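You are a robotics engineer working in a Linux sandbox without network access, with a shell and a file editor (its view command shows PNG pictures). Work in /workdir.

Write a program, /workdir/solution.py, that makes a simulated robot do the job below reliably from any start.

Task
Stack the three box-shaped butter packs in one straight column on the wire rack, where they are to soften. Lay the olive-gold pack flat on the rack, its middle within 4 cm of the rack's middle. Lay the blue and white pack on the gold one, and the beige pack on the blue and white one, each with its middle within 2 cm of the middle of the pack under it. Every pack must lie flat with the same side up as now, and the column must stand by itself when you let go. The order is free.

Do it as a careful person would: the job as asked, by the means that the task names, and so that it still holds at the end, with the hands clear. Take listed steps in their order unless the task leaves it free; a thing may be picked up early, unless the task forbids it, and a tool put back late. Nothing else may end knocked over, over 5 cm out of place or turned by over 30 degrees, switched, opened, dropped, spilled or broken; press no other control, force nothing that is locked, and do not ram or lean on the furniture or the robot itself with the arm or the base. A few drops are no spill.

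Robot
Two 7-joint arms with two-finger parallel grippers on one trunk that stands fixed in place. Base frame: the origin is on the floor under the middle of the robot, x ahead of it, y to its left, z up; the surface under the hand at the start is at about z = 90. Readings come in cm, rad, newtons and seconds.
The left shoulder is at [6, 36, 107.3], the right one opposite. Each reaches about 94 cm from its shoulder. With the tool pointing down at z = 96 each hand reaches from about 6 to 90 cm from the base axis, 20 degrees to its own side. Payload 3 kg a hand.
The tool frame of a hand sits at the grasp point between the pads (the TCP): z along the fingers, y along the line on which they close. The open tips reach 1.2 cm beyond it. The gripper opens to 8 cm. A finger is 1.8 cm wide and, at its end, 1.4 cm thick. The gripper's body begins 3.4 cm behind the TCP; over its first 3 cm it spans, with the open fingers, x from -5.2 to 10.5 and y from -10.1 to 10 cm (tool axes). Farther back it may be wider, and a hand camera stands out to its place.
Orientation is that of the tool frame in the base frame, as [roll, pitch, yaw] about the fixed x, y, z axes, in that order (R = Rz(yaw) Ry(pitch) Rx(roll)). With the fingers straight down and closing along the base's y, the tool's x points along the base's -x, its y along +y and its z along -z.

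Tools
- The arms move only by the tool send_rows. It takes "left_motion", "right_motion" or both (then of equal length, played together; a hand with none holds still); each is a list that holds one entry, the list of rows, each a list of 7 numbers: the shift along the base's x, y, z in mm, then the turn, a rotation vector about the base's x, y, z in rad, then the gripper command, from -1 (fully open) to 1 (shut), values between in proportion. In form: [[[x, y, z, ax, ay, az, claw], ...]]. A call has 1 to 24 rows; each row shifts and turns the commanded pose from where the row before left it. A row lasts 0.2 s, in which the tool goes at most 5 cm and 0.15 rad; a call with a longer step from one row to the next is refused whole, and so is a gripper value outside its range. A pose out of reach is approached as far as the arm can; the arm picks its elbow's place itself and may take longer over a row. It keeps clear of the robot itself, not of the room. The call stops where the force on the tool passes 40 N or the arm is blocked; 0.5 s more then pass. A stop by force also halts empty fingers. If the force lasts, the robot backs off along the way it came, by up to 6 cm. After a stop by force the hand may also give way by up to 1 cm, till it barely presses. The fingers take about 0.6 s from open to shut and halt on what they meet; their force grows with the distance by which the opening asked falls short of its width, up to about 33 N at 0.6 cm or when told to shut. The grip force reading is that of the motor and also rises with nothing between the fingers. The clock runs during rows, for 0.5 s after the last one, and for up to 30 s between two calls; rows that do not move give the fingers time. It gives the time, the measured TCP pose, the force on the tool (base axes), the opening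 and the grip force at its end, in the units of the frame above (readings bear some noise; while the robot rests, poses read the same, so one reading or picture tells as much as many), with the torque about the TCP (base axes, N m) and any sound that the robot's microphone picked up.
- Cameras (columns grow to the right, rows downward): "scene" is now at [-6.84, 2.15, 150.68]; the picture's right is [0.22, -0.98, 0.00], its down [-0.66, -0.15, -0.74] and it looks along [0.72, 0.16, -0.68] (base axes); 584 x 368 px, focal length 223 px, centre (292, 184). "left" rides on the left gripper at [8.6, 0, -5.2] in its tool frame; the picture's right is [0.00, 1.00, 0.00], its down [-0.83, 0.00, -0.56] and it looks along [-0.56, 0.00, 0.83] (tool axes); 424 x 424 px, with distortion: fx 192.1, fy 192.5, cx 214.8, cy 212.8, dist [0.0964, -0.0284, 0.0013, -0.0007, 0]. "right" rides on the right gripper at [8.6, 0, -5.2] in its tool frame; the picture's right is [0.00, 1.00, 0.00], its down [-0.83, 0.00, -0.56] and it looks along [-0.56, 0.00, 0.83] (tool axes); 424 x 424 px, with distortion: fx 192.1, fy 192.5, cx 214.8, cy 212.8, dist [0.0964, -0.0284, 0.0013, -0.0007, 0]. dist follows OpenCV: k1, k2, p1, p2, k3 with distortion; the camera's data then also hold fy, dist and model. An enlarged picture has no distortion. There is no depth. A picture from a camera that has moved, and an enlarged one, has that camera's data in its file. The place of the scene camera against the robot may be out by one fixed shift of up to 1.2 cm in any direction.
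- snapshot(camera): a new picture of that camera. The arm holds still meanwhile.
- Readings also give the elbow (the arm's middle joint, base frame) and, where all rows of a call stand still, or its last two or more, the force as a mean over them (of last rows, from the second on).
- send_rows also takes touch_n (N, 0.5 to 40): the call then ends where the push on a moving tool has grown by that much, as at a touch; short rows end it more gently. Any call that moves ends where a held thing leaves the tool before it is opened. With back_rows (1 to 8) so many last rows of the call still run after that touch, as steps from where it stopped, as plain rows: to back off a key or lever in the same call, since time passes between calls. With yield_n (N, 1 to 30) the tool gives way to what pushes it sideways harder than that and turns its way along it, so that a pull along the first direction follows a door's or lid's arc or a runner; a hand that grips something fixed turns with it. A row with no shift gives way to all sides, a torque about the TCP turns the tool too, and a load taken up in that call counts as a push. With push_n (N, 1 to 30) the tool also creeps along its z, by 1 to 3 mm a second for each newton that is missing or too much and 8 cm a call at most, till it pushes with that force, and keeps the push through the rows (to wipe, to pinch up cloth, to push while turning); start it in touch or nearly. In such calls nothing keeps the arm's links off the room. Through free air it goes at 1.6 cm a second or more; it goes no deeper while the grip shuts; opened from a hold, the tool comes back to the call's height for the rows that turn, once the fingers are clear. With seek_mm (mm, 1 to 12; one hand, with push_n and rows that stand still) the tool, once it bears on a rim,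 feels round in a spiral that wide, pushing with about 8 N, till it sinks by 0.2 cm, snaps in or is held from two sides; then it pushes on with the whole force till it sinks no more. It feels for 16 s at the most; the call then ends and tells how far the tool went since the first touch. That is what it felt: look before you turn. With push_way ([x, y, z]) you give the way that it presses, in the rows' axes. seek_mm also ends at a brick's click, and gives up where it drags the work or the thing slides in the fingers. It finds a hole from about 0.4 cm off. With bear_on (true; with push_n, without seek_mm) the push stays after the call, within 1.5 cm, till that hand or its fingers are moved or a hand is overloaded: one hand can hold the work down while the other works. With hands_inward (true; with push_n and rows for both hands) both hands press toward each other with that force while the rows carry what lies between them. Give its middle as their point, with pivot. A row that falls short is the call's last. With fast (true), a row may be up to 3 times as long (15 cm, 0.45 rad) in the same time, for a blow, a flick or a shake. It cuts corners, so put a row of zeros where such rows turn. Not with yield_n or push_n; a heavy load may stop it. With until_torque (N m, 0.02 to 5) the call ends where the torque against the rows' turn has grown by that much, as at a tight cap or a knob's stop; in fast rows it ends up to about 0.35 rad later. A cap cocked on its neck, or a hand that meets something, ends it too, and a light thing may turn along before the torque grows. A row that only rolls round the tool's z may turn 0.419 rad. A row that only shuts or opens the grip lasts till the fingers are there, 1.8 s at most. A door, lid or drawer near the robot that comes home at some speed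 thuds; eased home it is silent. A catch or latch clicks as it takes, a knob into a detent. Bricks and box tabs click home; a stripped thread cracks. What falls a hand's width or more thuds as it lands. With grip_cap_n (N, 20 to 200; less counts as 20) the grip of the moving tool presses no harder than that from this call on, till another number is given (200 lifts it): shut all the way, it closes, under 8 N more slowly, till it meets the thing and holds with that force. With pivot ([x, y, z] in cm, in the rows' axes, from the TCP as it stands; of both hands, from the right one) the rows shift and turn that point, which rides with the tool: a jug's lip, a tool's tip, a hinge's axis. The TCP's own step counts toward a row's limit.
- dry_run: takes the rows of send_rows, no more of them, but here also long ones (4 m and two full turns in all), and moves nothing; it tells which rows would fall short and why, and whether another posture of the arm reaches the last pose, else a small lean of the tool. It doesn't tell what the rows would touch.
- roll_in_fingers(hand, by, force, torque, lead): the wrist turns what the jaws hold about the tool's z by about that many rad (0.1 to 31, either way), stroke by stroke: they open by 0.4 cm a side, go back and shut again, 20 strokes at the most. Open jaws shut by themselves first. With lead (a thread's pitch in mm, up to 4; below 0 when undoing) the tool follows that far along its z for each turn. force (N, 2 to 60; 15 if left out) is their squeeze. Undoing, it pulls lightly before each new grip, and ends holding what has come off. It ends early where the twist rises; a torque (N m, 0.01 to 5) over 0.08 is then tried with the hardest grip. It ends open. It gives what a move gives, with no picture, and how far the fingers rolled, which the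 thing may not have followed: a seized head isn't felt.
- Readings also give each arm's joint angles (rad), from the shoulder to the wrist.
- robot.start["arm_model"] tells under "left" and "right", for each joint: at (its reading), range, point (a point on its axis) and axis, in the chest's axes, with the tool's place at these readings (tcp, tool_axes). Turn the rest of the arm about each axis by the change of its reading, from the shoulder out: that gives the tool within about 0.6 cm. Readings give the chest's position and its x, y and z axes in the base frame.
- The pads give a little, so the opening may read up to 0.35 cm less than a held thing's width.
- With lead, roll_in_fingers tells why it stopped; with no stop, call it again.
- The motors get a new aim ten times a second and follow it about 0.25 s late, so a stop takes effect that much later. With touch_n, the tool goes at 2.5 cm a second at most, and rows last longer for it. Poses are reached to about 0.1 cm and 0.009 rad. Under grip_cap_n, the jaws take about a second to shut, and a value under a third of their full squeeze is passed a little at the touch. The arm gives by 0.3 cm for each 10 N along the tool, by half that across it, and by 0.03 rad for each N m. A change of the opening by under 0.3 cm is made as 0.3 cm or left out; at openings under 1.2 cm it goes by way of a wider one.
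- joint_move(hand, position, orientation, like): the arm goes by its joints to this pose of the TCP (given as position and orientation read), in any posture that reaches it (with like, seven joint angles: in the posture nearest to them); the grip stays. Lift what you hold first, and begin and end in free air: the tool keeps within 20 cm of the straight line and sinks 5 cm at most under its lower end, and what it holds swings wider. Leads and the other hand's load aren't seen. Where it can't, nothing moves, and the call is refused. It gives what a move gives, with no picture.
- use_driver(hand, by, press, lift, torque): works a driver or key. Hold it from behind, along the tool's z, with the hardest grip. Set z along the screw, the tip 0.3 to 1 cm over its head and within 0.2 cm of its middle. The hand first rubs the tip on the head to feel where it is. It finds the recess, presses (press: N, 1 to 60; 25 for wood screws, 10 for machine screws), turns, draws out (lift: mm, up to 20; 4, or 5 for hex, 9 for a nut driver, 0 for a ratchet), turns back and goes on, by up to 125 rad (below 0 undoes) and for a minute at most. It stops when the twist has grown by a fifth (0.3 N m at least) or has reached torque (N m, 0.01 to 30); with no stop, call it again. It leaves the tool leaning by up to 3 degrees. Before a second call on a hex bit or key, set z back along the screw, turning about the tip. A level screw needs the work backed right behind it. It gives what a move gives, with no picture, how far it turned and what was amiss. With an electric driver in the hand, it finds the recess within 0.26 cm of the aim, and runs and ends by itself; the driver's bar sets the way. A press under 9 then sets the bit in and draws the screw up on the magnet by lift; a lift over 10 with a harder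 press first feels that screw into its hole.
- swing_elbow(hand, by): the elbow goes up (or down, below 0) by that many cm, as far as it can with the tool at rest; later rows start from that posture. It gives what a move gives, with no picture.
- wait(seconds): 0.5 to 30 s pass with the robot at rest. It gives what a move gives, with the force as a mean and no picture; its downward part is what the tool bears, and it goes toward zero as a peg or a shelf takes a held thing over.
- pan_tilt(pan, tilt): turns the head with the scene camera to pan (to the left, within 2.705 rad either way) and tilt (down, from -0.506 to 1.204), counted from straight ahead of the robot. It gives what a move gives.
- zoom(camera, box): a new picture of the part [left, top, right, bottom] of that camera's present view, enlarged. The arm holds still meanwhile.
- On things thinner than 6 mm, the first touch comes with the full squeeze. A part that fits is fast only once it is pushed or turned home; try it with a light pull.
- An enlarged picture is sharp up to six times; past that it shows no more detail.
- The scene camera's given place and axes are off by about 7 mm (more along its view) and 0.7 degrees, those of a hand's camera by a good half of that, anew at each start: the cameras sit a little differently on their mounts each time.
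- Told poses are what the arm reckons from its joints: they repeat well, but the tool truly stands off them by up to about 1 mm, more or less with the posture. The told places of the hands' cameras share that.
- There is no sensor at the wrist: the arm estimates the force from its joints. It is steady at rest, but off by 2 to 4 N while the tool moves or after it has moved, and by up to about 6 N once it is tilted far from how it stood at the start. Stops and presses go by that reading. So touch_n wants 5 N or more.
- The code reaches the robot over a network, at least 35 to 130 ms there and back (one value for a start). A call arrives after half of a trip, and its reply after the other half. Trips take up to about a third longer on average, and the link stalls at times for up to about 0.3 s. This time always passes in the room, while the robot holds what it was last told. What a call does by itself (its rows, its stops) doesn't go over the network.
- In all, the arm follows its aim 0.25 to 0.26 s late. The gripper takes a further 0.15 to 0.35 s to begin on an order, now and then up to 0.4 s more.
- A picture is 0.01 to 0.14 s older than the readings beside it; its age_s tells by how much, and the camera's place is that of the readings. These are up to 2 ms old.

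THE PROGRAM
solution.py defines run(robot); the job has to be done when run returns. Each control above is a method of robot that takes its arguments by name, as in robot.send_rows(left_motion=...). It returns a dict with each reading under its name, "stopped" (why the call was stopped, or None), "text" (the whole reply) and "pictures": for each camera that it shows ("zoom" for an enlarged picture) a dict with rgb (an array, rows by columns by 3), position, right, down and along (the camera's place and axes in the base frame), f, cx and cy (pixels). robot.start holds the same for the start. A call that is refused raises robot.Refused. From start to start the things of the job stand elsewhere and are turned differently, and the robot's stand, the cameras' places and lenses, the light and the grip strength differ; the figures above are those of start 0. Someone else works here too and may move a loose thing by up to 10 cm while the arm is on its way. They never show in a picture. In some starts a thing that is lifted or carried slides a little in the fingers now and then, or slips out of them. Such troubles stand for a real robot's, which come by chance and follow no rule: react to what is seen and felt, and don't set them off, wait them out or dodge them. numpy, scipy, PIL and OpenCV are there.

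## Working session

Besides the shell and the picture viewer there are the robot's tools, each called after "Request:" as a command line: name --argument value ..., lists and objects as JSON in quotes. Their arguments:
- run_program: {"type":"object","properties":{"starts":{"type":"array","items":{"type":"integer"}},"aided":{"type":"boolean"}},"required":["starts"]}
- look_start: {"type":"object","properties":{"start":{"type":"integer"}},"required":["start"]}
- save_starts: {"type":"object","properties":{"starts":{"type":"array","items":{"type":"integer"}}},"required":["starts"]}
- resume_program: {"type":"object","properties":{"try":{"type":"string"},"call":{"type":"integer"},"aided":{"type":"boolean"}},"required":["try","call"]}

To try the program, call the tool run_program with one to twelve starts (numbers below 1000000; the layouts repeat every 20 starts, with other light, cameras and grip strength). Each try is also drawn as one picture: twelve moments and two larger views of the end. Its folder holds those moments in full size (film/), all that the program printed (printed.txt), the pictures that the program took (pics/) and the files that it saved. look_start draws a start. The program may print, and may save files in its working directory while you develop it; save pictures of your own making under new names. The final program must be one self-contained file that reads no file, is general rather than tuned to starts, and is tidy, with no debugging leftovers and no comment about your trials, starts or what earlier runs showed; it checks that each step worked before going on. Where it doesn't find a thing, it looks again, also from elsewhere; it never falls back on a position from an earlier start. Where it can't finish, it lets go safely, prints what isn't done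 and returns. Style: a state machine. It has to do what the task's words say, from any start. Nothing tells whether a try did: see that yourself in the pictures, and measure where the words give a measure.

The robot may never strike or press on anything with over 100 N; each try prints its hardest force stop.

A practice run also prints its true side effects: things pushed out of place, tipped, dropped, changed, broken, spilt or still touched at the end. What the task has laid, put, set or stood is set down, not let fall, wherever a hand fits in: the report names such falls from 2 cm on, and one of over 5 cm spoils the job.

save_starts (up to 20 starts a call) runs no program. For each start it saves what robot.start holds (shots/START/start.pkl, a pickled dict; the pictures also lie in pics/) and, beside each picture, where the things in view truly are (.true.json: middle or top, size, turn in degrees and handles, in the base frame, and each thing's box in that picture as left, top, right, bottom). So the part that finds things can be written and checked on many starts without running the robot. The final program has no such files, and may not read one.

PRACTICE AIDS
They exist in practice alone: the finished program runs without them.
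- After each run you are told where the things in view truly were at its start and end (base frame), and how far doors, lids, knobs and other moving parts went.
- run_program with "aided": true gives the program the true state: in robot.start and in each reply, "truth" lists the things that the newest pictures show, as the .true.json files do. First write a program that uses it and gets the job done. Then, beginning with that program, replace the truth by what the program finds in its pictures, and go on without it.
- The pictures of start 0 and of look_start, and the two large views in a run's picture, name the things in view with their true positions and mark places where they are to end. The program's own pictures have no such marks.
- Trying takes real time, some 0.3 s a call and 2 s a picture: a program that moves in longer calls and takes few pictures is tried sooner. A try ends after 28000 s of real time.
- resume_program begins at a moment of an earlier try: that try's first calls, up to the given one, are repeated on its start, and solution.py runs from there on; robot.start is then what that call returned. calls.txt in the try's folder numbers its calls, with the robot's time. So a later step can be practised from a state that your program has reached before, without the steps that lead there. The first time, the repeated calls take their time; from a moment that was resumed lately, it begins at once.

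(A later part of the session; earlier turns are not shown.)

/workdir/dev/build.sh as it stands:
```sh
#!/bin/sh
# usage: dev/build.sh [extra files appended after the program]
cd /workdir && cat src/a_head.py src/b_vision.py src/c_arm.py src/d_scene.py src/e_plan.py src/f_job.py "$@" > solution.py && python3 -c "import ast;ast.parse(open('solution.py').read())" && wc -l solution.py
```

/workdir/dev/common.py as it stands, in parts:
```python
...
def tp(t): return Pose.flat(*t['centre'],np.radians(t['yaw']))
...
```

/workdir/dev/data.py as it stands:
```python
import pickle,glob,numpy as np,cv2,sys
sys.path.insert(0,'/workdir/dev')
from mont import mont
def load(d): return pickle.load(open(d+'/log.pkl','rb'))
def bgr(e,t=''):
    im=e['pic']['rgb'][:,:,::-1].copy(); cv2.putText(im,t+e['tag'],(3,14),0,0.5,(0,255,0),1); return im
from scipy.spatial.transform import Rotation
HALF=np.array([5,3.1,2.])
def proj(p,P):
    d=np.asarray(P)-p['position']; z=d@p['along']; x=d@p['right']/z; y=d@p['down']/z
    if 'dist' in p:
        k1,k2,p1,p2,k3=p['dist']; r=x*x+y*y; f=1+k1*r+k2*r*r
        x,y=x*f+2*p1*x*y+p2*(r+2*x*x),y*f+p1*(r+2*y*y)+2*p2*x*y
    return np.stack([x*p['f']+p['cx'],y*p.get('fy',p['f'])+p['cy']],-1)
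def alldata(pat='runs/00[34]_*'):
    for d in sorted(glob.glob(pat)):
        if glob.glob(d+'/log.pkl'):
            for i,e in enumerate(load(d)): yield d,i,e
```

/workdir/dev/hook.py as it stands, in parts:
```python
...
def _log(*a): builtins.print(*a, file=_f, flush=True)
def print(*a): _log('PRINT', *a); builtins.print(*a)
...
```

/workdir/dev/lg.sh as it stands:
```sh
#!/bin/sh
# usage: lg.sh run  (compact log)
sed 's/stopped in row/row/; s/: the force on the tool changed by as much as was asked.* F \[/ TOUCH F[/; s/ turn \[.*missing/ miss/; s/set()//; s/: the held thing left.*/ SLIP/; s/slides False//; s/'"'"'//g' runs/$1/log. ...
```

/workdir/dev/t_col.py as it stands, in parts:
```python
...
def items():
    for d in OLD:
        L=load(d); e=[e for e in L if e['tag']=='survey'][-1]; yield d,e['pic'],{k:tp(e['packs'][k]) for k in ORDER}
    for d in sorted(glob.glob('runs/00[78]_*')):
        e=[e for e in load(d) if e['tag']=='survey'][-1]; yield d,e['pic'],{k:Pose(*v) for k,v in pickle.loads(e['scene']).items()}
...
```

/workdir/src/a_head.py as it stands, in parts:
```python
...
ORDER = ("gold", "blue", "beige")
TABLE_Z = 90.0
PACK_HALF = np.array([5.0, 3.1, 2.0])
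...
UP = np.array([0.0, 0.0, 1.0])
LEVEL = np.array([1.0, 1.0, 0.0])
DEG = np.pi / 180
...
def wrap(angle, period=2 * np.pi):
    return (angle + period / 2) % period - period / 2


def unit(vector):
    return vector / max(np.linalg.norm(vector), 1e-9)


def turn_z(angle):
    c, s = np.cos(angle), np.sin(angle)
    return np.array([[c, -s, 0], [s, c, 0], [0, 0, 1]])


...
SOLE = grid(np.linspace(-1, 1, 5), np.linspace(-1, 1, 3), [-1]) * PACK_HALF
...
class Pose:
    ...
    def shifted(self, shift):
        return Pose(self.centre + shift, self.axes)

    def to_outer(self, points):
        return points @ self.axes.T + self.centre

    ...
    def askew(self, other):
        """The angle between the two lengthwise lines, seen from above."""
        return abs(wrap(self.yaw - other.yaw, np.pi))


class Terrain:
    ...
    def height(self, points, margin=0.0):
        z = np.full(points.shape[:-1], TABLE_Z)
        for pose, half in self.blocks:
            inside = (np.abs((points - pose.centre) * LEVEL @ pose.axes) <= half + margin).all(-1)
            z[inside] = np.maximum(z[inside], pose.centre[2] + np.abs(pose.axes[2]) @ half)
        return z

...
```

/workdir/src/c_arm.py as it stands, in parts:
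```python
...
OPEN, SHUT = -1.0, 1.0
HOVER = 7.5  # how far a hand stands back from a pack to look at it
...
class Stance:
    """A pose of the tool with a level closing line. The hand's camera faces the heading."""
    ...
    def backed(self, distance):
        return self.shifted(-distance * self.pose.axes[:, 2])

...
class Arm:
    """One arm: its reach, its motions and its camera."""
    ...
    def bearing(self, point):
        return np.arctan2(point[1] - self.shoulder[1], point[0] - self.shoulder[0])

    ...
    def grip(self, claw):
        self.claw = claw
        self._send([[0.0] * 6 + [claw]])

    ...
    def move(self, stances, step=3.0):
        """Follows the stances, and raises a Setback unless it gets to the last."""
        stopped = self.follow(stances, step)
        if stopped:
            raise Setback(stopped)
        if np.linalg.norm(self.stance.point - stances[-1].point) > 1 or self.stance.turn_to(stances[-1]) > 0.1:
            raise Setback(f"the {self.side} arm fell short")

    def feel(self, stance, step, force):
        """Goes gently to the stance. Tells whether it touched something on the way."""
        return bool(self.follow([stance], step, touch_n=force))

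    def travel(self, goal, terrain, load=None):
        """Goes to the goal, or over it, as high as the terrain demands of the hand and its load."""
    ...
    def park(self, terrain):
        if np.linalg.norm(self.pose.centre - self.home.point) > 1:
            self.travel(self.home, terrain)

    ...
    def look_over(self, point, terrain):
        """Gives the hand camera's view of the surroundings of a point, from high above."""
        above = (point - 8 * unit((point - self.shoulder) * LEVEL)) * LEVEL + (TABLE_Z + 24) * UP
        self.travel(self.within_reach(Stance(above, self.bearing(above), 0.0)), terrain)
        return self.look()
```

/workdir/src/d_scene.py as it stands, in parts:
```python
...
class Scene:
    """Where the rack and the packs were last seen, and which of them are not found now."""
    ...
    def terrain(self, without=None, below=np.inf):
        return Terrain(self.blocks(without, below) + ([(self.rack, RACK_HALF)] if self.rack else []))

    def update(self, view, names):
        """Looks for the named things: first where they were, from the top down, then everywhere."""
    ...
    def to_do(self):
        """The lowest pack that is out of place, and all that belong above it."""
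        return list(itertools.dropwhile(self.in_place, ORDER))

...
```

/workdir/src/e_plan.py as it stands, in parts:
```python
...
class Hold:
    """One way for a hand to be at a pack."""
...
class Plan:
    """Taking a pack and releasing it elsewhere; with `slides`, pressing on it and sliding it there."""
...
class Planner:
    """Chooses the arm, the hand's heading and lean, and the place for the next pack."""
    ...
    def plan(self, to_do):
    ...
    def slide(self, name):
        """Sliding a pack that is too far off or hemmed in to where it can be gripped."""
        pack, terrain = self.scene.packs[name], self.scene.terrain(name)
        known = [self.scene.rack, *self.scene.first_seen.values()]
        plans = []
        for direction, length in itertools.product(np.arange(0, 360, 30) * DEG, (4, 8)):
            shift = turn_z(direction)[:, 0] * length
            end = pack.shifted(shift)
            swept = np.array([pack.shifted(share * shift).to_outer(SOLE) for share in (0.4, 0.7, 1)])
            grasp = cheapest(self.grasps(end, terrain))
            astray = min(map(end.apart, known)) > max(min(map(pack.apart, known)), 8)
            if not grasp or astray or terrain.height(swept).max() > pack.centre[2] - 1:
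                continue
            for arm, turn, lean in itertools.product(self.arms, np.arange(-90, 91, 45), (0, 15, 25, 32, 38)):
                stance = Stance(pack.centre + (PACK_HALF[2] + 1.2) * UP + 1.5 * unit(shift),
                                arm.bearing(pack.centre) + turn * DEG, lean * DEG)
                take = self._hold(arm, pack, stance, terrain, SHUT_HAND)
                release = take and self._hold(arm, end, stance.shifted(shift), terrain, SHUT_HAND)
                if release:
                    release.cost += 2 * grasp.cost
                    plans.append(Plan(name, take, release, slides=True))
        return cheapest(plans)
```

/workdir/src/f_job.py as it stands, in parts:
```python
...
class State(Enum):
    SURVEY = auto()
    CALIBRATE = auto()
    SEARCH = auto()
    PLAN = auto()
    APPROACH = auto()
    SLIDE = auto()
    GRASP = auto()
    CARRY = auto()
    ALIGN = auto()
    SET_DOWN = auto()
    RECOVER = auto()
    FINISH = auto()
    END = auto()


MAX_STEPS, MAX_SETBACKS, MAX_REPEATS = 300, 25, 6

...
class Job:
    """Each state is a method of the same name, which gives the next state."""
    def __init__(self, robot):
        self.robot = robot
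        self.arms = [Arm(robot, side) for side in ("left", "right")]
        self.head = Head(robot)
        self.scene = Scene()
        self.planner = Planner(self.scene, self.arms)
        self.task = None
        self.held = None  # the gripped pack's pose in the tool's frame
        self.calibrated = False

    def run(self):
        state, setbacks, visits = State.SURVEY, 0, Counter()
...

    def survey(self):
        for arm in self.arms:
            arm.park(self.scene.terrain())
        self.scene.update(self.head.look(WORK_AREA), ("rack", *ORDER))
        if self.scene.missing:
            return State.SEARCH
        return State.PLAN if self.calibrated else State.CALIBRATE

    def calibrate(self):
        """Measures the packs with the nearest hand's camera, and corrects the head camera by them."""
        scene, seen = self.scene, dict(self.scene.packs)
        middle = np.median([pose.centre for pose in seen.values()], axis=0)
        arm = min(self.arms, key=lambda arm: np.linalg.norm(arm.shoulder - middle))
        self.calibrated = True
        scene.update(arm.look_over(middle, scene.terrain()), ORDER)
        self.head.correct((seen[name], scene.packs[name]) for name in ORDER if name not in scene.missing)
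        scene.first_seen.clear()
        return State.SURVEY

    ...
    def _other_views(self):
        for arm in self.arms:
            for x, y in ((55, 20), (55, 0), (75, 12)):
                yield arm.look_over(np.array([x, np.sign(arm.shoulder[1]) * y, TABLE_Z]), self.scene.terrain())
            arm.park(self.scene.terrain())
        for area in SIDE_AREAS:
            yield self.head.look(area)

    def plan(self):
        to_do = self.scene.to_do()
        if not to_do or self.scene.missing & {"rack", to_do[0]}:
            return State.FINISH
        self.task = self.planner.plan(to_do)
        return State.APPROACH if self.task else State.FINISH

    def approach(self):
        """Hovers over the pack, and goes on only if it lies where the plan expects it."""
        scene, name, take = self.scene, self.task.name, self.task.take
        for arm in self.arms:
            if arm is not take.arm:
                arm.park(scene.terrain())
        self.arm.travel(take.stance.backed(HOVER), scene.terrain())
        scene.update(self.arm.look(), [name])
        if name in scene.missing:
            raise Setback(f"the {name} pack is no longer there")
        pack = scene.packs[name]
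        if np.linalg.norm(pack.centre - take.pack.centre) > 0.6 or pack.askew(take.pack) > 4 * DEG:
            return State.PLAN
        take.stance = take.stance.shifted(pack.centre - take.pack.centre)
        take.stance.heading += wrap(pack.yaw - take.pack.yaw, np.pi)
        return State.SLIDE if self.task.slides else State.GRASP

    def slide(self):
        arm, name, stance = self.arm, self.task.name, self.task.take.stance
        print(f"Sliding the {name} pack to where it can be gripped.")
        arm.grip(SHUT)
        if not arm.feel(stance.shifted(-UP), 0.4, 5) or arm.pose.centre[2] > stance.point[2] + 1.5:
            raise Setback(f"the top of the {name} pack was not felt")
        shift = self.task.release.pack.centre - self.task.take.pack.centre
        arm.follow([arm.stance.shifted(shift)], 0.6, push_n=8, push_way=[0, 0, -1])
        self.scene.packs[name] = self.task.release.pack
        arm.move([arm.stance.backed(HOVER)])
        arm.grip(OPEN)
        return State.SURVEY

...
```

Request:
run_program --starts '[117,136,103]' --aided true

```text
start 117: the program ran to its end; ended at 67 s after 35 calls; force stops 0; side effects: none; picture: runs/013_start117/film.png
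truly, at the start (base frame, cm): butter pack middle [56.0, -10.0, 92.0], turned -90.0 degrees; cooling rack top [74.0, 13.5, 91.8], turned 7.0 degrees; butter pack middle [69.0, -10.0, 92.0], turned -90.0 degrees; butter pack middle [82.0, -10.0, 92.0], turned -90.0 degrees; clear cake box middle [60.2, 41.2, 91.8], turned -60.0 degrees; cooling rack middle [74.0, 13.5, 90.9], turned 7.0 degrees; cake box lid middle [74.0, 49.2, 94.3], turned to 162.0 degrees (shut 0.0, open 162.0)
truly, at the end (base frame, cm): butter pack middle [73.5, 12.7, 93.8], turned -121.0 degrees; cooling rack top [74.0, 13.5, 91.8], turned 7.0 degrees; butter pack middle [74.1, -8.3, 92.0], turned -79.0 degrees; butter pack middle [82.0, -10.0, 92.0], turned -90.0 degrees; clear cake box middle [60.2, 41.2, 91.8], turned -60.0 degrees; cake box lid middle [74.0, 49.2, 94.3], turned to 162.0 degrees (shut 0.0, open 162.0); cooling rack middle [74.0, 13.5, 90.9], turned 7.0 degrees
truly, parts that move: cake box lid turns from 0 (shut) to 162 (open) degrees: 162 at the start, 162 to 162 on the way, 162 at the end
Sliding the beige pack to where it can be gripped.
The gold pack is set down at x = 73.6, y = 12.8.
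Not done, still to be stacked: blue, beige.

start 136: the program ran to its end; ended at 69 s after 35 calls; force stops 0; side effects: none; picture: runs/013_start136/film.png
truly, at the start (base frame, cm): butter pack middle [56.0, -10.0, 92.0], turned -90.0 degrees; cooling rack top [73.6, 12.7, 91.8], turned -176.0 degrees; butter pack middle [69.0, -10.0, 92.0], turned -90.0 degrees; butter pack middle [82.0, -10.0, 92.0], turned -90.0 degrees; cooling rack middle [73.6, 12.7, 90.9], turned -176.0 degrees; clear cake box middle [60.2, 41.2, 91.8], turned -60.0 degrees; cake box lid middle [74.1, 49.2, 94.3], turned to 162.0 degrees (shut 0.0, open 162.0)
truly, at the end (base frame, cm): butter pack middle [73.9, 12.5, 93.8], turned -120.0 degrees; cooling rack top [73.6, 12.7, 91.8], turned -176.0 degrees; butter pack middle [74.6, -8.4, 92.0], turned -83.0 degrees; butter pack middle [82.0, -10.0, 92.0], turned -90.0 degrees; clear cake box middle [60.2, 41.2, 91.8], turned -60.0 degrees; cake box lid middle [74.1, 49.2, 94.3], turned to 162.0 degrees (shut 0.0, open 162.0); cooling rack middle [73.6, 12.7, 90.9], turned -176.0 degrees
truly, parts that move: cake box lid turns from 0 (shut) to 162 (open) degrees: 162 at the start, 162 to 162 on the way, 162 at the end
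Sliding the beige pack to where it can be gripped.
The gold pack is set down at x = 73.9, y = 12.5.
Not done, still to be stacked: blue, beige.

start 103: the program ran to its end; ended at 159 s after 84 calls; force stops 0; side effects: none; picture: runs/013_start103/film.png
truly, at the start (base frame, cm): butter pack middle [46.0, -10.0, 92.0], turned -90.0 degrees; cooling rack top [63.6, 11.0, 91.8], turned 5.0 degrees; butter pack middle [59.0, -10.0, 92.0], turned -90.0 degrees; butter pack middle [72.0, -10.0, 92.0], turned -90.0 degrees; cooling rack middle [63.6, 11.0, 90.9], turned 5.0 degrees; clear cake box middle [50.2, 41.2, 91.8], turned -60.0 degrees
truly, at the end (base frame, cm): butter pack middle [62.2, 10.7, 93.8], turned -91.0 degrees; butter pack middle [62.2, 10.6, 97.8], turned -90.0 degrees; butter pack middle [62.2, 10.4, 101.8], turned -88.0 degrees; clear cake box middle [50.2, 41.2, 91.8], turned -60.0 degrees; cake box lid middle [64.0, 49.2, 94.3], turned to 162.0 degrees (shut 0.0, open 162.0); pumpkin cake middle [77.3, 45.3, 92.5]; cooling rack middle [63.6, 11.0, 90.9], turned 5.0 degrees; paper square middle [78.2, 47.1, 90.1], its own corners [[73.4, 55.8, 90.0], [69.0, 43.9, 90.0], [83.7, 37.8, 90.0], [84.0, 51.8, 90.5]], 100% lying open
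truly, parts that move: cake box lid turns from 0 (shut) to 162 (open) degrees: 162 at the start, 162 to 162 on the way, 162 at the end
The gold pack is set down at x = 62.2, y = 10.4.
align: injected: lower pack gone
The blue pack is set down at x = 59.0, y = -10.0.
The blue pack is set down at x = 62.1, y = 10.3.
align: injected: lower pack gone
The beige pack is set down at x = 65.0, y = -9.9.
The beige pack is set down at x = 62.2, y = 10.1.
The column stands on the rack.
```

```bash
cd /workdir && dev/lg.sh 013_start117 | grep -v "fit \|   pic" | awk '/truth/{if($0==last)next; last=$0}1' | sed -n '/INJECT far/,$p' | cut -c1-200 | grep -v "truth" | tail -26
```

```text
    {gold: (56.0,-10.3,92.0 y88 t0), blue: (73.8,-8.6,92.0 y97 t0), beige: (80.6,-10.3,93.9 y79 t34)} rack (73.6,12.9,90.9 y7 t0) miss 
  32.3 PLAN
    gold left [56.0,-10.3,92.3 h-92 l0] -> [73.6,12.9,94.1 h-120 l0] onto None  cost 1.13
  32.3 APPROACH
    {gold: (56.1,-9.6,92.0 y91 t0), blue: (73.8,-8.6,92.0 y97 t0), beige: (80.6,-10.3,93.9 y79 t34)} rack (73.6,12.9,90.9 y7 t0) miss 
  37.6 PLAN
    gold left [56.1,-9.6,92.3 h-89 l0] -> [73.6,12.9,94.1 h-120 l0] onto None  cost 0.53
  37.6 APPROACH
    {gold: (56.0,-9.6,92.0 y91 t0), blue: (73.8,-8.6,92.0 y97 t0), beige: (80.6,-10.3,93.9 y79 t34)} rack (73.6,12.9,90.9 y7 t0) miss 
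  38.8 GRASP
    send [56.1,-9.6,92.2 h-89 l0] {touch_n: 8} None F [1.2, 0.6, -0.2] op 8.0
    held [-0.2  -0.    0.29] 0.3 cam [-0.02  0.    0.03] goal (73.6,12.9,93.8 y60 t0)
  44.9 CARRY
  49.4 ALIGN
    held [-0.31  0.    0.49] 0.3 cam [-0.02  0.    0.03] goal (73.6,12.9,93.8 y60 t0)
  49.4 SET_DOWN
    send [73.8,13.1,94.1 h-120 l0] {touch_n: 6} row 11 (left hand) TOUCH F[0.2, 0.9, -1.5] op 6.2
PRINT The gold pack is set down at x = 73.6, y = 12.8.
  55.4 SURVEY
    {gold: (73.5,12.3,93.8 y-124 t0), blue: (73.8,-8.6,92.0 y98 t0), beige: (81.3,-10.4,92.0 y88 t0)} rack (73.6,12.9,90.9 y7 t0) miss 
INJECT lost
  60.1 SEARCH
    {gold: (73.5,12.3,93.8 y-124 t0), blue: (75.9,-7.4,92.0 y134 t0), beige: (81.3,-10.4,92.0 y88 t0)} rack (73.0,13.7,90.9 y7 t0) miss 
  62.8 PLAN
  62.8 FINISH
PRINT Not done, still to be stacked: blue, beige.
```

```bash
cd /workdir && ls shots | tr '\n' ' '; python3 - <<'E'
import json,glob
t=json.load(open(glob.glob('/workdir/shots/0/pics/*scene*.true.json')[0])); print(str(t)[:900])
E
grep -h "{'gold" runs/00[789]_*/log.txt | wc -l; cat > dev/t_moves.py <<'E'
import glob,re,numpy as np
for d in sorted(glob.glob('runs/00[789]_*')+glob.glob('runs/01[4-9]_*')+glob.glob('runs/02*')):
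    try: L=open(d+'/log.txt').read()
    except: continue
    first={};lifted=set();last={}
    for l in L.split('\n'):
        m=re.match(r'\s+(gold|blue|beige) (left|right) ',l)
        if m: who=m.group(1)
        if l.endswith('CARRY'): lifted.add(who)
        if "{'gold" in l or "{'blue" in l or "{'beige" in l:
            for k,x,y,z,w in re.findall(r"'(\w+)': '\(([-\d.]+),([-\d.]+),([-\d.]+) y(-?\d+)",l):
                if k not in lifted: first.setdefault(k,[]).append((float(x),float(y),int(w)))
    for k,v in first.items():
        v=np.array(v[1:]); dd=np.linalg.norm(v[:,:2]-v[0,:2],axis=1)
        if dd.max()>3: i=dd.argmax(); print(d[5:],k,v[0,:2],(v[i,:2]-v[0,:2]).round(1),'yaw',(v[i,2]-v[0,2]+90)%180-90)
E
python3 dev/t_moves.py
```

```text
0 1 10 11 12 13 14 15 16 17 18 19 2 3 4 5 6 7 8 9 {'time_s': 0.0, 'things': [{'name': 'butter pack', 'centre': [56.0, -10.0, 92.0], 'size': [10.0, 6.2, 4.0], 'yaw': -90.0, 'tilt': 0, 'foot_top_z': [90.0, 94.0], 'box': [346, 181, 375, 203]}, {'name': 'cooling rack', 'top': [75.4, 14.4, 91.8], 'size': [38.0, 24.0], 'yaw': 7.0}, {'name': 'butter pack', 'centre': [69.0, -10.0, 92.0], 'size': [10.0, 6.2, 4.0], 'yaw': -90.0, 'tilt': 0, 'foot_top_z': [90.0, 94.0], 'box': [347, 161, 374, 180]}, {'name': 'butter pack', 'centre': [82.0, -10.0, 92.0], 'size': [10.0, 6.2, 4.0], 'yaw': -90.0, 'tilt': 0, 'foot_top_z': [90.0, 94.0], 'box': [349, 144, 373, 162]}, {'name': 'clear cake box', 'centre': [60.2, 41.2, 91.8], 'size': [12.8, 15.2, 3.6], 'yaw': -60.0, 'tilt': 0, 'foot_top_z': [90.0, 93.6], 'box': [219, 150, 254, 179]}, {'name': 'cooling rack', 'centre': [75.4, 14.4, 90.9], 'size': [40.0, 26.0, 1.8], 'yaw': 7.0, 'tilt': 0, 'foot_top_z': [90.0, 9
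280
007_start0 blue [ 69.6 -10. ] [-6.4  0.6] yaw -1.0
007_start0 beige [69.1 -9.7] [12.9 -0.7] yaw -1.0
007_start8 blue [59.5 -5.2] [-5.  -0.5] yaw 0.0
007_start8 beige [59.  -5.2] [19.  -2.2] yaw 6.0
008_start11 gold [51.9 -4.9] [-2.3 -5.7] yaw 1.0
009_start101 gold [ 51.2 -10.2] [ 0.4 -5.8] yaw 1.0
009_start103 beige [ 71.4 -10. ] [-6.1 -5.1] yaw 2.0
009_start104 blue [ 64.2 -10.2] [ 5.1 -3.8] yaw 0.0
009_start105 blue [ 63.4 -10. ] [-4.8  4.2] yaw -1.0
009_start110 gold [51.5 -9.6] [5. 2.] yaw -2.0
009_start115 blue [ 64.2 -10. ] [-6.2  0.6] yaw -3.0
```

```bash
cd /workdir && cat > dev/t_plan.py <<'E'
from common import *
import json,sys,collections
class Fake:
    def __init__(s,n): s.start=pickle.load(open(f'shots/{n}/start.pkl','rb'))
def layout(n):
    T=json.load(open(sorted(glob.glob(f'shots/{n}/pics/*scene*.true.json'))[0]))['things']
    P=sorted([tp(t) for t in T if t['name']=='butter pack'],key=lambda p:p.centre[0]); r=[tp(t) for t in T if t['name']=='cooling rack' and 'centre' in t][0]
    return dict(zip(ORDER,P)),r
def play(robot,packs,rack,who,shift):
    arms=[Arm(robot,s) for s in('left','right')]
    for a in arms: a.readings={**a.readings,a.side+'_position':a.home.point}
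    sc=Scene(); sc.rack=rack; sc.packs=dict(packs); sc.first_seen=dict(packs); sc.missing=set(); pl=Planner(sc,arms); log=[]; moved=False
    for i in range(10):
        td=sc.to_do()
        if not td: return True,log
        if td[0]==who and not moved:
            moved=True; p=sc.packs[who].shifted(shift)
            if sc.terrain(who).height(p.to_outer(SOLE),0.7).max()>90.1: return None,log
            sc.packs[who]=p
        t=pl.plan(td)
        if not t: return False,log+[('stuck',td[0],sc.packs[td[0]].centre[:2].round(1))]
        log.append(t.name[:2]+('S' if t.slides else '')); sc.packs[t.name]=t.release.pack
    return False,log
def one(n):
    packs,rack=layout(n); robot=Fake(n); R=[]; rng=np.random.default_rng(n)
    for who in ORDER:
        for a in np.arange(0,360,30)*DEG:
            sh=turn_z(a+rng.uniform(-.26,.26))[:,0]*rng.uniform(5,10); ok,log=play(robot,packs,rack,who,sh)
            if ok is not None: R.append((n,who,sh[:2].round(1),ok,log))
    return R
if __name__=='__main__':
    R=sum(mp.Pool(2).map(one,range(20),1),[]); print(len(R),'cases',sum(not r[3] for r in R),'stuck', collections.Counter(len(r[4]) for r in R), 'slides',sum(any('S' in str(x) for x in r[4]) for r in R))
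    for r in R:
        if not r[3]: print(*r)
E
time OMP_NUM_THREADS=1 python3 dev/t_plan.py
```

```text
469 cases 2 stuck Counter({3: 348, 4: 112, 5: 9}) slides 78
7 beige [9.4 0. ] False ['go', 'bl', ('stuck', 'beige', array([91.4, -5. ]))]
18 beige [8.3 2.9] False ['go', 'bl', ('stuck', 'beige', array([90.3, -2.1]))]
real	0m45.927s
user	1m25.934s
sys	0m0.117s
```

```bash
cd /workdir && python3 - <<'E'
def sub(f,a,b):
    s=open(f).read(); assert s.count(a)==1,(f,a,s.count(a)); open(f,'w').write(s.replace(a,b))
f='src/e_plan.py'
sub(f,'''            for arm, turn, lean in itertools.product(self.arms, np.arange(-90, 91, 45), (0, 15, 25, 32, 38)):
                stance = Stance(pack.centre + (PACK_HALF[2] + 1.2) * UP + 1.5 * unit(shift),
                                arm.bearing(pack.centre) + turn * DEG, lean * DEG)
''','''            spot = pack.to_outer(0.3 * PACK_HALF * (unit(shift) @ pack.axes)) + (PACK_HALF[2] + 1.3) * UP
            for arm, turn, lean in itertools.product(self.arms, np.arange(-90, 91, 45), (0, 15, 25, 32, 38, 42)):
                stance = Stance(spot, arm.bearing(spot) + turn * DEG, lean * DEG)
''')
f='src/f_job.py'
sub(f,'''    SEARCH = auto()
''','''    SEARCH = auto()
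    INSPECT = auto()
''')
sub(f,'''        self.calibrated = False
''','''        self.calibrated = False
        self.inspections = 0
''')
sub(f,'''        return State.APPROACH if self.task else State.FINISH
''','''        return State.APPROACH if self.task else State.INSPECT

    def inspect(self):
        """Has a closer look, with each hand in turn, at a pack for which no move was found."""
        self.inspections += 1
        if self.inspections > MAX_INSPECTIONS:
            return State.FINISH
        scene, to_do = self.scene, self.scene.to_do()
        scene.update(self._look_over(self.arms[self.inspections % 2], scene.packs[to_do[0]].centre), to_do)
        return State.SEARCH if scene.missing else State.PLAN
''')
sub(f,'MAX_STEPS, MAX_SETBACKS, MAX_REPEATS = 300, 25, 6','MAX_STEPS, MAX_SETBACKS, MAX_REPEATS, MAX_INSPECTIONS = 300, 25, 6, 4')
sub(f,'''    def survey(self):
        for arm in self.arms:
            arm.park(self.scene.terrain())
''','''    def _park(self, but=None):
        for arm in self.arms:
            if arm is not but:
                arm.park(self.scene.terrain())

    def _look_over(self, arm, point):
        self._park(but=arm)
        return arm.look_over(point, self.scene.terrain())

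    def survey(self):
        self._park()
''')
sub(f,'arm.look_over(middle, scene.terrain())','self._look_over(arm, middle)')
sub(f,'''                yield arm.look_over(np.array([x, np.sign(arm.shoulder[1]) * y, TABLE_Z]), self.scene.terrain())
            arm.park(self.scene.terrain())
''','''                yield self._look_over(arm, np.array([x, np.sign(arm.shoulder[1]) * y, TABLE_Z]))
        self._park()
''')
sub(f,'''        for arm in self.arms:
            if arm is not take.arm:
                arm.park(scene.terrain())
        self.arm.travel''','''        self._park(but=self.arm)
        self.arm.travel''')
E
OMP_NUM_THREADS=1 python3 dev/t_plan.py
cat > dev/inj2.py <<'E'


# ---- fault injection (not part of the final program)
_done = set()
_survey = Job.survey
def _sv(self):
    r = _survey(self)
    if r is State.PLAN and 'far' not in _done and self.scene.to_do() == ['beige']:
        _done.add('far'); arm = self.arms[1]; pack = self.scene.packs['beige']; _log('INJECT far')
        way = unit((pack.centre - arm.shoulder) * LEVEL)
        shift = way * (89.5 - np.linalg.norm((pack.centre - arm.shoulder) * LEVEL))
        st = Stance(pack.centre + 3.3 * UP - way, arm.bearing(pack.centre), 38 * DEG)
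        self.task = Plan('beige', Hold(arm, pack, st, 0), Hold(arm, pack.shifted(shift), st.shifted(shift), 0), slides=True)
        arm.travel(st.backed(HOVER), self.scene.terrain()); return State.SLIDE
    return r
Job.survey = _sv
E
dev/build.sh dev/hook.py dev/inj2.py
```

```text
469 cases 2 stuck Counter({3: 348, 4: 112, 5: 9}) slides 78
7 beige [9.4 0. ] False ['go', 'bl', ('stuck', 'beige', array([91.4, -5. ]))]
18 beige [8.3 2.9] False ['go', 'bl', ('stuck', 'beige', array([90.3, -2.1]))]
1212 solution.py
```

Request:
run_program --starts '[117,127]' --aided true

```text
start 117: the program ran to its end; ended at 279 s after 130 calls; force stops 0; side effects: none; picture: runs/014_start117/film.png
truly, at the start (base frame, cm): butter pack middle [56.0, -10.0, 92.0], turned -90.0 degrees; cooling rack top [74.0, 13.5, 91.8], turned 7.0 degrees; butter pack middle [69.0, -10.0, 92.0], turned -90.0 degrees; butter pack middle [82.0, -10.0, 92.0], turned -90.0 degrees; clear cake box middle [60.2, 41.2, 91.8], turned -60.0 degrees; cooling rack middle [74.0, 13.5, 90.9], turned 7.0 degrees; cake box lid middle [74.0, 49.2, 94.3], turned to 162.0 degrees (shut 0.0, open 162.0)
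truly, at the end (base frame, cm): butter pack middle [73.4, 12.8, 93.8], turned -120.0 degrees; cooling rack top [74.0, 13.5, 91.8], turned 7.0 degrees; butter pack middle [73.4, 12.9, 97.8], turned -122.0 degrees; butter pack middle [73.5, 12.8, 101.8], turned -124.0 degrees; clear cake box middle [60.2, 41.2, 91.8], turned -60.0 degrees; cake box lid middle [74.0, 49.2, 94.3], turned to 162.0 degrees (shut 0.0, open 162.0); cooling rack middle [74.0, 13.5, 90.9], turned 7.0 degrees
truly, parts that move: cake box lid turns from 0 (shut) to 162 (open) degrees: 162 at the start, 162 to 162 on the way, 162 at the end
grasp: the gold pack is not squarely between the fingers
The gold pack is set down at x = 73.6, y = 13.0.
The blue pack is set down at x = 73.6, y = 13.2.
Sliding the beige pack to where it can be gripped.
Sliding the beige pack to where it can be gripped.
Sliding the beige pack to where it can be gripped.
Sliding the beige pack to where it can be gripped.
Sliding the beige pack to where it can be gripped.
Sliding the beige pack to where it can be gripped.
Sliding the beige pack to where it can be gripped.
The beige pack is set down at x = 73.0, y = 12.1.
The column stands on the rack.

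start 127: the program ran to its end; ended at 154 s after 73 calls; force stops 0; side effects: none; picture: runs/014_start127/film.png
truly, at the start (base frame, cm): butter pack middle [56.0, -5.0, 92.0], turned -90.0 degrees; cooling rack top [69.6, 15.6, 91.8], turned 176.0 degrees; butter pack middle [69.0, -5.0, 92.0], turned -90.0 degrees; butter pack middle [82.0, -5.0, 92.0], turned -90.0 degrees; cooling rack middle [69.6, 15.6, 90.9], turned 176.0 degrees; clear cake box middle [60.2, 46.2, 91.8], turned -60.0 degrees; cake box lid middle [74.1, 54.2, 94.3], turned to 162.0 degrees (shut 0.0, open 162.0)
truly, at the end (base frame, cm): butter pack middle [69.4, 16.1, 93.8], turned -90.0 degrees; cooling rack top [69.7, 16.0, 91.8], turned 178.0 degrees; butter pack middle [69.5, 16.1, 97.8], turned -90.0 degrees; butter pack middle [69.4, 16.1, 101.8], turned -88.0 degrees; clear cake box middle [60.2, 46.2, 91.8], turned -60.0 degrees; cake box lid middle [74.1, 54.2, 94.3], turned to 162.0 degrees (shut 0.0, open 162.0); cooling rack middle [69.7, 16.0, 90.9], turned 178.0 degrees
truly, parts that move: cake box lid turns from 0 (shut) to 162 (open) degrees: 162 at the start, 162 to 162 on the way, 162 at the end
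The gold pack is set down at x = 69.3, y = 15.1.
The blue pack is set down at x = 69.3, y = 15.2.
Sliding the beige pack to where it can be gripped.
Sliding the beige pack to where it can be gripped.
The beige pack is set down at x = 69.4, y = 15.9.
The column stands on the rack.
```

```bash
cd /workdir && for s in 117 127; do dev/lg.sh 014_start$s | sed -n '/INJECT far/,/GRASP/p' | grep "send\|truth\|slides True" | awk '/truth/{if($0==last)next; last=$0}1' | sed "s/truth \[([^)]*), ([^)]*), /truth /; s/onto None//; s/{push_n.*}/push/; s/{touch_n: 5}//; s/(right hand)//" | cut -c1-125; echo; done; grep -B4 -A5 "not squarely" runs/014_start117/log.txt | cut -c1-150
```

```text
      truth ([82.0, -10.0, 92.0], -90.0, 0), ([74.0, 13.5, 90.9], 7.0, 0)]
    send [80.1,-10.7,95.4 h19 l38]  row 21  TOUCH F[-2.5, 0.3, 3.9] op 0.0
      truth ([82.2, -9.9, 92.0], -90.0, 0), ([74.0, 13.5, 90.9], 7.0, 0)]
    send [89.3,-7.5,95.4 h19 l38] push None F [-5.9, -1.3, 8.1] op 0.0
      truth ([91.2, -6.8, 92.0], -90.0, 0), ([74.0, 13.5, 90.9], 7.0, 0)]
    beige right [89.6,-7.1,95.3 h19 l32] -> [81.6,-7.1,95.3 h19 l32]  slides True cost 4.85
    send [88.7,-7.3,95.4 h18 l32]  row 20  TOUCH F[-1.1, 1.3, 2.4] op 0.0
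      truth ([91.3, -6.8, 92.0], -90.0, 0), ([74.0, 13.5, 90.9], 7.0, 0)]
    send [80.7,-7.3,93.4 h18 l32] push None F [-1.4, 0.3, 1.5] op 0.0
      truth ([91.1, -6.8, 92.0], -90.0, 0), ([74.0, 13.5, 90.9], 7.0, 0)]
    beige right [89.5,-7.1,95.3 h19 l32] -> [81.5,-7.1,95.3 h19 l32]  slides True cost 4.56
    beige right [89.1,-7.2,95.3 h19 l32] -> [81.1,-7.2,95.3 h19 l32]  slides True cost 2.05
    send [88.4,-7.5,95.4 h19 l32]  row 20  TOUCH F[-4.2, 0.1, 2.2] op 0.0
    send [80.4,-7.4,93.5 h19 l32] push None F [-1.0, -1.1, 0.8] op 0.0
      truth ([90.9, -6.8, 92.0], -90.0, 0), ([74.0, 13.5, 90.9], 7.0, 0)]
    beige right [89.3,-7.1,95.3 h19 l32] -> [81.3,-7.1,95.3 h19 l32]  slides True cost 3.79
    send [88.4,-7.3,95.4 h19 l32]  row 20  TOUCH F[-3.5, 1.7, 2.7] op 0.0
      truth ([91.0, -6.8, 92.0], -90.0, 0), ([74.0, 13.5, 90.9], 7.0, 0)]
    send [80.4,-7.4,93.6 h19 l32] push None F [-2.5, -0.3, 1.2] op 0.0
      truth ([90.9, -6.8, 92.0], -90.0, 0), ([74.0, 13.5, 90.9], 7.0, 0)]
    beige right [89.3,-7.0,95.3 h19 l32] -> [81.3,-7.0,95.3 h19 l32]  slides True cost 3.87
    beige right [88.7,-7.2,95.3 h19 l32] -> [80.7,-7.2,95.3 h19 l32]  slides True cost 1.97
    send [88.2,-7.3,95.4 h18 l32]  row 20  TOUCH F[-3.5, -1.1, 2.2] op 0.0
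    send [80.2,-7.4,93.5 h18 l32] push None F [-2.6, 0.2, 2.1] op 0.0
      truth ([90.8, -6.8, 92.0], -90.0, 0), ([74.0, 13.5, 90.9], 7.0, 0)]
    beige right [89.2,-7.0,95.3 h19 l32] -> [81.2,-7.0,95.3 h19 l32]  slides True cost 3.57
    send [88.3,-7.3,95.4 h17 l32]  row 20  TOUCH F[-2.7, 0.2, 3.6] op 0.0
    send [80.3,-7.3,93.7 h17 l32] push None F [-2.4, -0.6, 0.9] op 0.0
      truth ([90.3, -7.0, 92.0], -93.0, 0), ([74.0, 13.5, 90.9], 7.0, 0)]
    beige right [88.8,-8.0,95.3 h19 l32] -> [81.9,-12.0,95.3 h19 l32]  slides True cost 2.50
    send [87.9,-8.2,95.4 h20 l32]  row 20  TOUCH F[-2.3, -0.3, 2.0] op 0.0
      truth ([90.3, -6.9, 92.0], -93.0, 0), ([74.0, 13.5, 90.9], 7.0, 0)]
    send [81.0,-12.3,95.4 h20 l32] push None F [-1.2, 1.6, 7.6] op 0.0
      truth ([84.3, -10.7, 92.0], -95.0, 0), ([74.0, 13.5, 90.9], 7.0, 0)]

      truth ([82.0, -5.0, 92.0], -90.0, 0), ([69.6, 15.6, 90.9], 176.0, 0)]
    send [80.5,-5.8,95.5 h22 l38]  row 20  TOUCH F[-0.5, -0.5, 2.0] op 0.0
      truth ([82.2, -4.9, 92.0], -90.0, 0), ([69.6, 15.6, 90.9], 176.0, 0)]
    send [87.4,-3.2,95.5 h22 l38] push None F [-8.2, -4.9, 11.8] op 0.0
      truth ([88.7, -2.7, 92.0], -92.0, 0), ([69.7, 16.0, 90.9], 178.0, 0)]
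      truth ([88.6, -2.7, 92.0], -92.0, 0), ([69.7, 16.0, 90.9], 178.0, 0)]
    beige right [87.6,-3.9,95.3 h21 l32] -> [80.6,-7.9,95.3 h21 l32]  slides True cost 2.58
    send [87.1,-3.9,95.5 h20 l32]  row 21  TOUCH F[-1.8, -0.5, 1.2] op 0.0
      truth ([88.8, -2.7, 92.0], -92.0, 0), ([69.7, 16.0, 90.9], 178.0, 0)]
    send [80.3,-7.9,95.5 h20 l32] push None F [1.5, 2.5, 4.6] op 0.0
      truth ([82.0, -6.6, 92.0], -92.0, 0), ([69.7, 16.0, 90.9], 178.0, 0)]
      truth ([82.0, -6.7, 92.0], -92.0, 0), ([69.7, 16.0, 90.9], 178.0, 0)]

    send [55.9,-9.7,92.3 h-90 l0] {'touch_n': 8} None F [0.9, 0.3, 1.1] op 8.0
      truth [([51.3, -17.4, 92.0], -91.0, 0), ([69.0, -10.0, 92.0], -90.0, 0), ([82.0, -10.0, 92.0], -90.0, 0), ([74.0, 13.5, 90.9], 7.0, 0)]
   pic 6
     fit gold n1 (55.9,-13.0,93.1 y92 t0) s0.40 q0.42 v0.42
PRINT grasp: the gold pack is not squarely between the fingers
  22.6 RECOVER
      truth [([51.3, -17.4, 92.0], -91.0, 0), ([69.0, -10.0, 92.0], -90.0, 0), ([82.0, -10.0, 92.0], -90.0, 0), ([74.0, 13.5, 90.9], 7.0, 0)]
      truth [([51.3, -17.4, 92.0], -91.0, 0), ([69.0, -10.0, 92.0], -90.0, 0), ([82.0, -10.0, 92.0], -90.0, 0), ([74.0, 13.5, 90.9], 7.0, 0)]
  24.8 SURVEY
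      truth [([51.3, -17.4, 92.0], -91.0, 0), ([69.0, -10.0, 92.0], -90.0, 0), ([82.0, -10.0, 92.0], -90.0, 0), ([74.0, 13.5, 90.9], 7.0, 0)]
```

```bash
cd /workdir && python3 - <<'E'
def sub(f,a,b):
    s=open(f).read(); assert s.count(a)==1,(f,a,s.count(a)); open(f,'w').write(s.replace(a,b))
sub('src/e_plan.py','0.3 * PACK_HALF * (unit','0.2 * PACK_HALF * (unit')
sub('src/f_job.py','''        arm.grip(SHUT)
        if not arm.feel(stance''','''        arm.grip(SHUT)
        arm.move([stance.shifted(2.5 * UP)], 1.5)
        if not arm.feel(stance''')
E
OMP_NUM_THREADS=1 python3 dev/t_plan.py; dev/build.sh dev/hook.py dev/inj2.py
```

```text
469 cases 2 stuck Counter({3: 348, 4: 112, 5: 9}) slides 78
7 beige [9.4 0. ] False ['go', 'bl', ('stuck', 'beige', array([91.4, -5. ]))]
18 beige [8.3 2.9] False ['go', 'bl', ('stuck', 'beige', array([90.3, -2.1]))]
1213 solution.py
```

Request:
run_program --starts '[117,136]' --aided true

```text
start 117: the program ran to its end; ended at 214 s after 115 calls; force stops 0; side effects: none; picture: runs/015_start117/film.png
truly, at the start (base frame, cm): butter pack middle [56.0, -10.0, 92.0], turned -90.0 degrees; cooling rack top [74.0, 13.5, 91.8], turned 7.0 degrees; butter pack middle [69.0, -10.0, 92.0], turned -90.0 degrees; butter pack middle [82.0, -10.0, 92.0], turned -90.0 degrees; clear cake box middle [60.2, 41.2, 91.8], turned -60.0 degrees; cooling rack middle [74.0, 13.5, 90.9], turned 7.0 degrees; cake box lid middle [74.0, 49.2, 94.3], turned to 162.0 degrees (shut 0.0, open 162.0)
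truly, at the end (base frame, cm): butter pack middle [73.5, 12.6, 93.8], turned -120.0 degrees; cooling rack top [74.0, 13.5, 91.8], turned 7.0 degrees; butter pack middle [73.5, 12.8, 97.8], turned -120.0 degrees; butter pack middle [73.6, 12.6, 101.8], turned -121.0 degrees; clear cake box middle [60.2, 41.2, 91.8], turned -60.0 degrees; cake box lid middle [74.0, 49.2, 94.3], turned to 162.0 degrees (shut 0.0, open 162.0); cooling rack middle [74.0, 13.5, 90.9], turned 7.0 degrees
truly, parts that move: cake box lid turns from 0 (shut) to 162 (open) degrees: 162 at the start, 162 to 162 on the way, 162 at the end
The gold pack is set down at x = 73.7, y = 12.9.
The blue pack is set down at x = 73.7, y = 13.0.
Sliding the beige pack to where it can be gripped.
Sliding the beige pack to where it can be gripped.
plan: the measurements do not settle
plan: the measurements do not settle
solution.py:352: RuntimeWarning: divide by zero encountered in scalar divide
  pixels_per_cm = match.view.focal[0] / np.linalg.norm(centres[0] - match.view.place)
The beige pack is set down at x = 73.2, y = 11.8.
The column stands on the rack.

start 136: the program ran to its end; ended at 137 s after 71 calls; force stops 0; side effects: none; picture: runs/015_start136/film.png
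truly, at the start (base frame, cm): butter pack middle [56.0, -10.0, 92.0], turned -90.0 degrees; cooling rack top [73.6, 12.7, 91.8], turned -176.0 degrees; butter pack middle [69.0, -10.0, 92.0], turned -90.0 degrees; butter pack middle [82.0, -10.0, 92.0], turned -90.0 degrees; cooling rack middle [73.6, 12.7, 90.9], turned -176.0 degrees; clear cake box middle [60.2, 41.2, 91.8], turned -60.0 degrees; cake box lid middle [74.1, 49.2, 94.3], turned to 162.0 degrees (shut 0.0, open 162.0)
truly, at the end (base frame, cm): butter pack middle [73.7, 12.5, 93.8], turned -120.0 degrees; cooling rack top [73.6, 12.7, 91.8], turned -176.0 degrees; butter pack middle [73.8, 12.6, 97.8], turned -120.0 degrees; butter pack middle [73.5, 12.6, 101.8], turned -119.0 degrees; clear cake box middle [60.2, 41.2, 91.8], turned -60.0 degrees; cake box lid middle [74.1, 49.2, 94.3], turned to 162.0 degrees (shut 0.0, open 162.0); cooling rack middle [73.6, 12.7, 90.9], turned -176.0 degrees
truly, parts that move: cake box lid turns from 0 (shut) to 162 (open) degrees: 162 at the start, 162 to 162 on the way, 162 at the end
The gold pack is set down at x = 73.8, y = 12.6.
The blue pack is set down at x = 73.7, y = 12.6.
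Sliding the beige pack to where it can be gripped.
Sliding the beige pack to where it can be gripped.
The beige pack is set down at x = 73.7, y = 13.0.
The column stands on the rack.
```

```bash
cd /workdir && dev/lg.sh 015_start117 | sed -n '/INJECT far/,/GRASP/p' | grep -v "fit \|   pic\|APPROACH\|PLAN$" | awk '/truth/{if($0==last)next; last=$0}1' | sed "s/truth \[([^)]*), ([^)]*), /truth /; s/onto None//; s/{push_n.*}/push/; s/{touch_n: 5}//; s/(right hand)//; s/gold: ([^)]*), blue: ([^)]*), //; s/ rack (.*//; s/, (\[74.0.*//" | cut -c1-110 | tail -48; dev/lg.sh 015_start117 | grep -B6 -A3 "nan\|inf" | head -30 | cut -c1-150
```

```text
      truth ([83.9, -10.6, 92.0], -91.0, 0)
 107.0 SURVEY
    {beige: (83.3,-11.0,92.0 y87 t0)}
    beige right [83.3,-11.0,93.0 h87 l20] -> [73.0,11.9,102.8 h60 l20] onto blue  cost 2.30
    {beige: (84.1,-11.4,92.0 y92 t0)}
    beige right [83.6,-11.9,95.3 h62 l15] -> [76.7,-15.9,95.3 h62 l15]  slides True cost 0.70
    {beige: (83.8,-11.4,92.0 y86 t0)}
    beige right [83.8,-11.4,93.0 h86 l20] -> [73.0,11.9,102.8 h60 l20] onto blue  cost 2.04
    {beige: (84.2,-11.5,92.0 y92 t0)}
    beige right [83.6,-12.0,95.3 h62 l15] -> [76.7,-16.0,95.3 h62 l15]  slides True cost 0.70
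    {beige: (83.8,-11.4,92.0 y85 t0)}
    beige right [83.8,-11.4,93.0 h85 l20] -> [73.0,11.9,102.8 h60 l20] onto blue  cost 1.93
    {beige: (84.1,-11.5,92.0 y91 t0)}
    beige right [83.6,-12.0,95.3 h62 l15] -> [76.7,-16.0,95.3 h62 l15]  slides True cost 0.70
    {beige: (83.8,-11.4,92.0 y85 t0)}
PRINT plan: the measurements do not settle
 128.4 RECOVER
 130.8 SURVEY
    {beige: (83.3,-11.0,92.0 y87 t0)}
    beige right [83.3,-11.0,93.0 h87 l20] -> [73.1,11.9,102.8 h60 l20] onto blue  cost 2.30
    {beige: (84.1,-11.5,92.0 y91 t0)}
    beige right [84.1,-11.5,93.0 h91 l20] -> [73.1,11.9,102.8 h60 l20] onto blue  cost 3.06
    {beige: (84.0,-11.4,92.0 y87 t0)}
    beige right [84.0,-11.4,93.0 h87 l20] -> [73.1,11.9,102.8 h60 l20] onto blue  cost 2.28
    {beige: (84.2,-11.4,92.0 y92 t0)}
    beige right [83.6,-11.9,95.3 h17 l15] -> [76.7,-15.9,95.3 h17 l15]  slides True cost 0.78
    {beige: (83.3,-11.0,92.0 y87 t0)}
    beige right [83.3,-11.0,93.0 h87 l20] -> [73.1,11.9,102.8 h60 l20] onto blue  cost 1.78
    {beige: (84.2,-11.5,92.0 y91 t0)}
    beige right [83.6,-12.0,95.3 h17 l15] -> [76.7,-16.0,95.3 h17 l15]  slides True cost 0.78
    {beige: (83.3,-11.1,92.0 y86 t0)}
PRINT plan: the measurements do not settle
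 156.7 RECOVER
 159.7 SURVEY
    {beige: (83.3,-10.9,92.0 y87 t0)}
    beige right [83.3,-10.9,93.0 h87 l20] -> [73.1,11.8,102.8 h60 l20] onto blue  cost 2.26
    {beige: (84.2,-11.4,92.0 y91 t0)}
    beige right [83.6,-11.9,95.3 h-28 l15] -> [76.7,-15.9,95.3 h-28 l15]  slides True cost 0.86
    {beige: (83.2,-10.7,92.0 y93 t0)}
    beige right [83.2,-10.7,93.0 h93 l20] -> [73.1,11.8,102.8 h60 l20] onto blue  cost 2.95
    {beige: (84.3,-11.4,92.0 y91 t0)}
    beige right [83.8,-11.9,95.3 h-28 l15] -> [76.8,-15.9,95.3 h-28 l15]  slides True cost 0.87
    {beige: (83.2,-10.7,92.0 y93 t0)}
    beige right [83.2,-10.7,93.0 h93 l20] -> [73.1,11.8,102.8 h60 l20] onto blue  cost 2.86
    {beige: (84.3,-11.5,92.0 y89 t0)}
    beige right [84.3,-11.5,93.0 h89 l20] -> [73.1,11.8,102.8 h60 l20] onto blue  cost 2.88
    {beige: (84.3,-11.5,92.0 y91 t0)}
 192.9 GRASP
```

```bash
cd /workdir && python3 - <<'E'
def sub(f,a,b):
    s=open(f).read(); assert s.count(a)==1,(f,a,s.count(a)); open(f,'w').write(s.replace(a,b))
sub('src/b_vision.py','match.view.focal[0] / np.linalg.norm(centres[0] - match.view.place)','match.view.focal[0] / max(np.linalg.norm(centres[0] - match.view.place), 1)')
sub('src/f_job.py','''        if np.linalg.norm(pack.centre - take.pack.centre) > 0.6 or pack.askew(take.pack) > 4 * DEG:
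            return State.PLAN
        take.stance = take.stance.shifted(pack.centre - take.pack.centre)
        take.stance.heading += wrap(pack.yaw - take.pack.yaw, np.pi)
        return State.SLIDE if self.task.slides else State.GRASP
''','''        off, turned = pack.centre - take.pack.centre, wrap(pack.yaw - take.pack.yaw, np.pi)
        take.stance = take.stance.shifted(off)
        if self.task.slides:
            return State.SLIDE if np.linalg.norm(off) < 2 else State.PLAN
        take.stance.heading += turned
        return State.GRASP if np.linalg.norm(off) < 0.6 and abs(turned) < 7 * DEG else State.PLAN
''')
E
dev/build.sh dev/hook.py
```

```text
1198 solution.py
```

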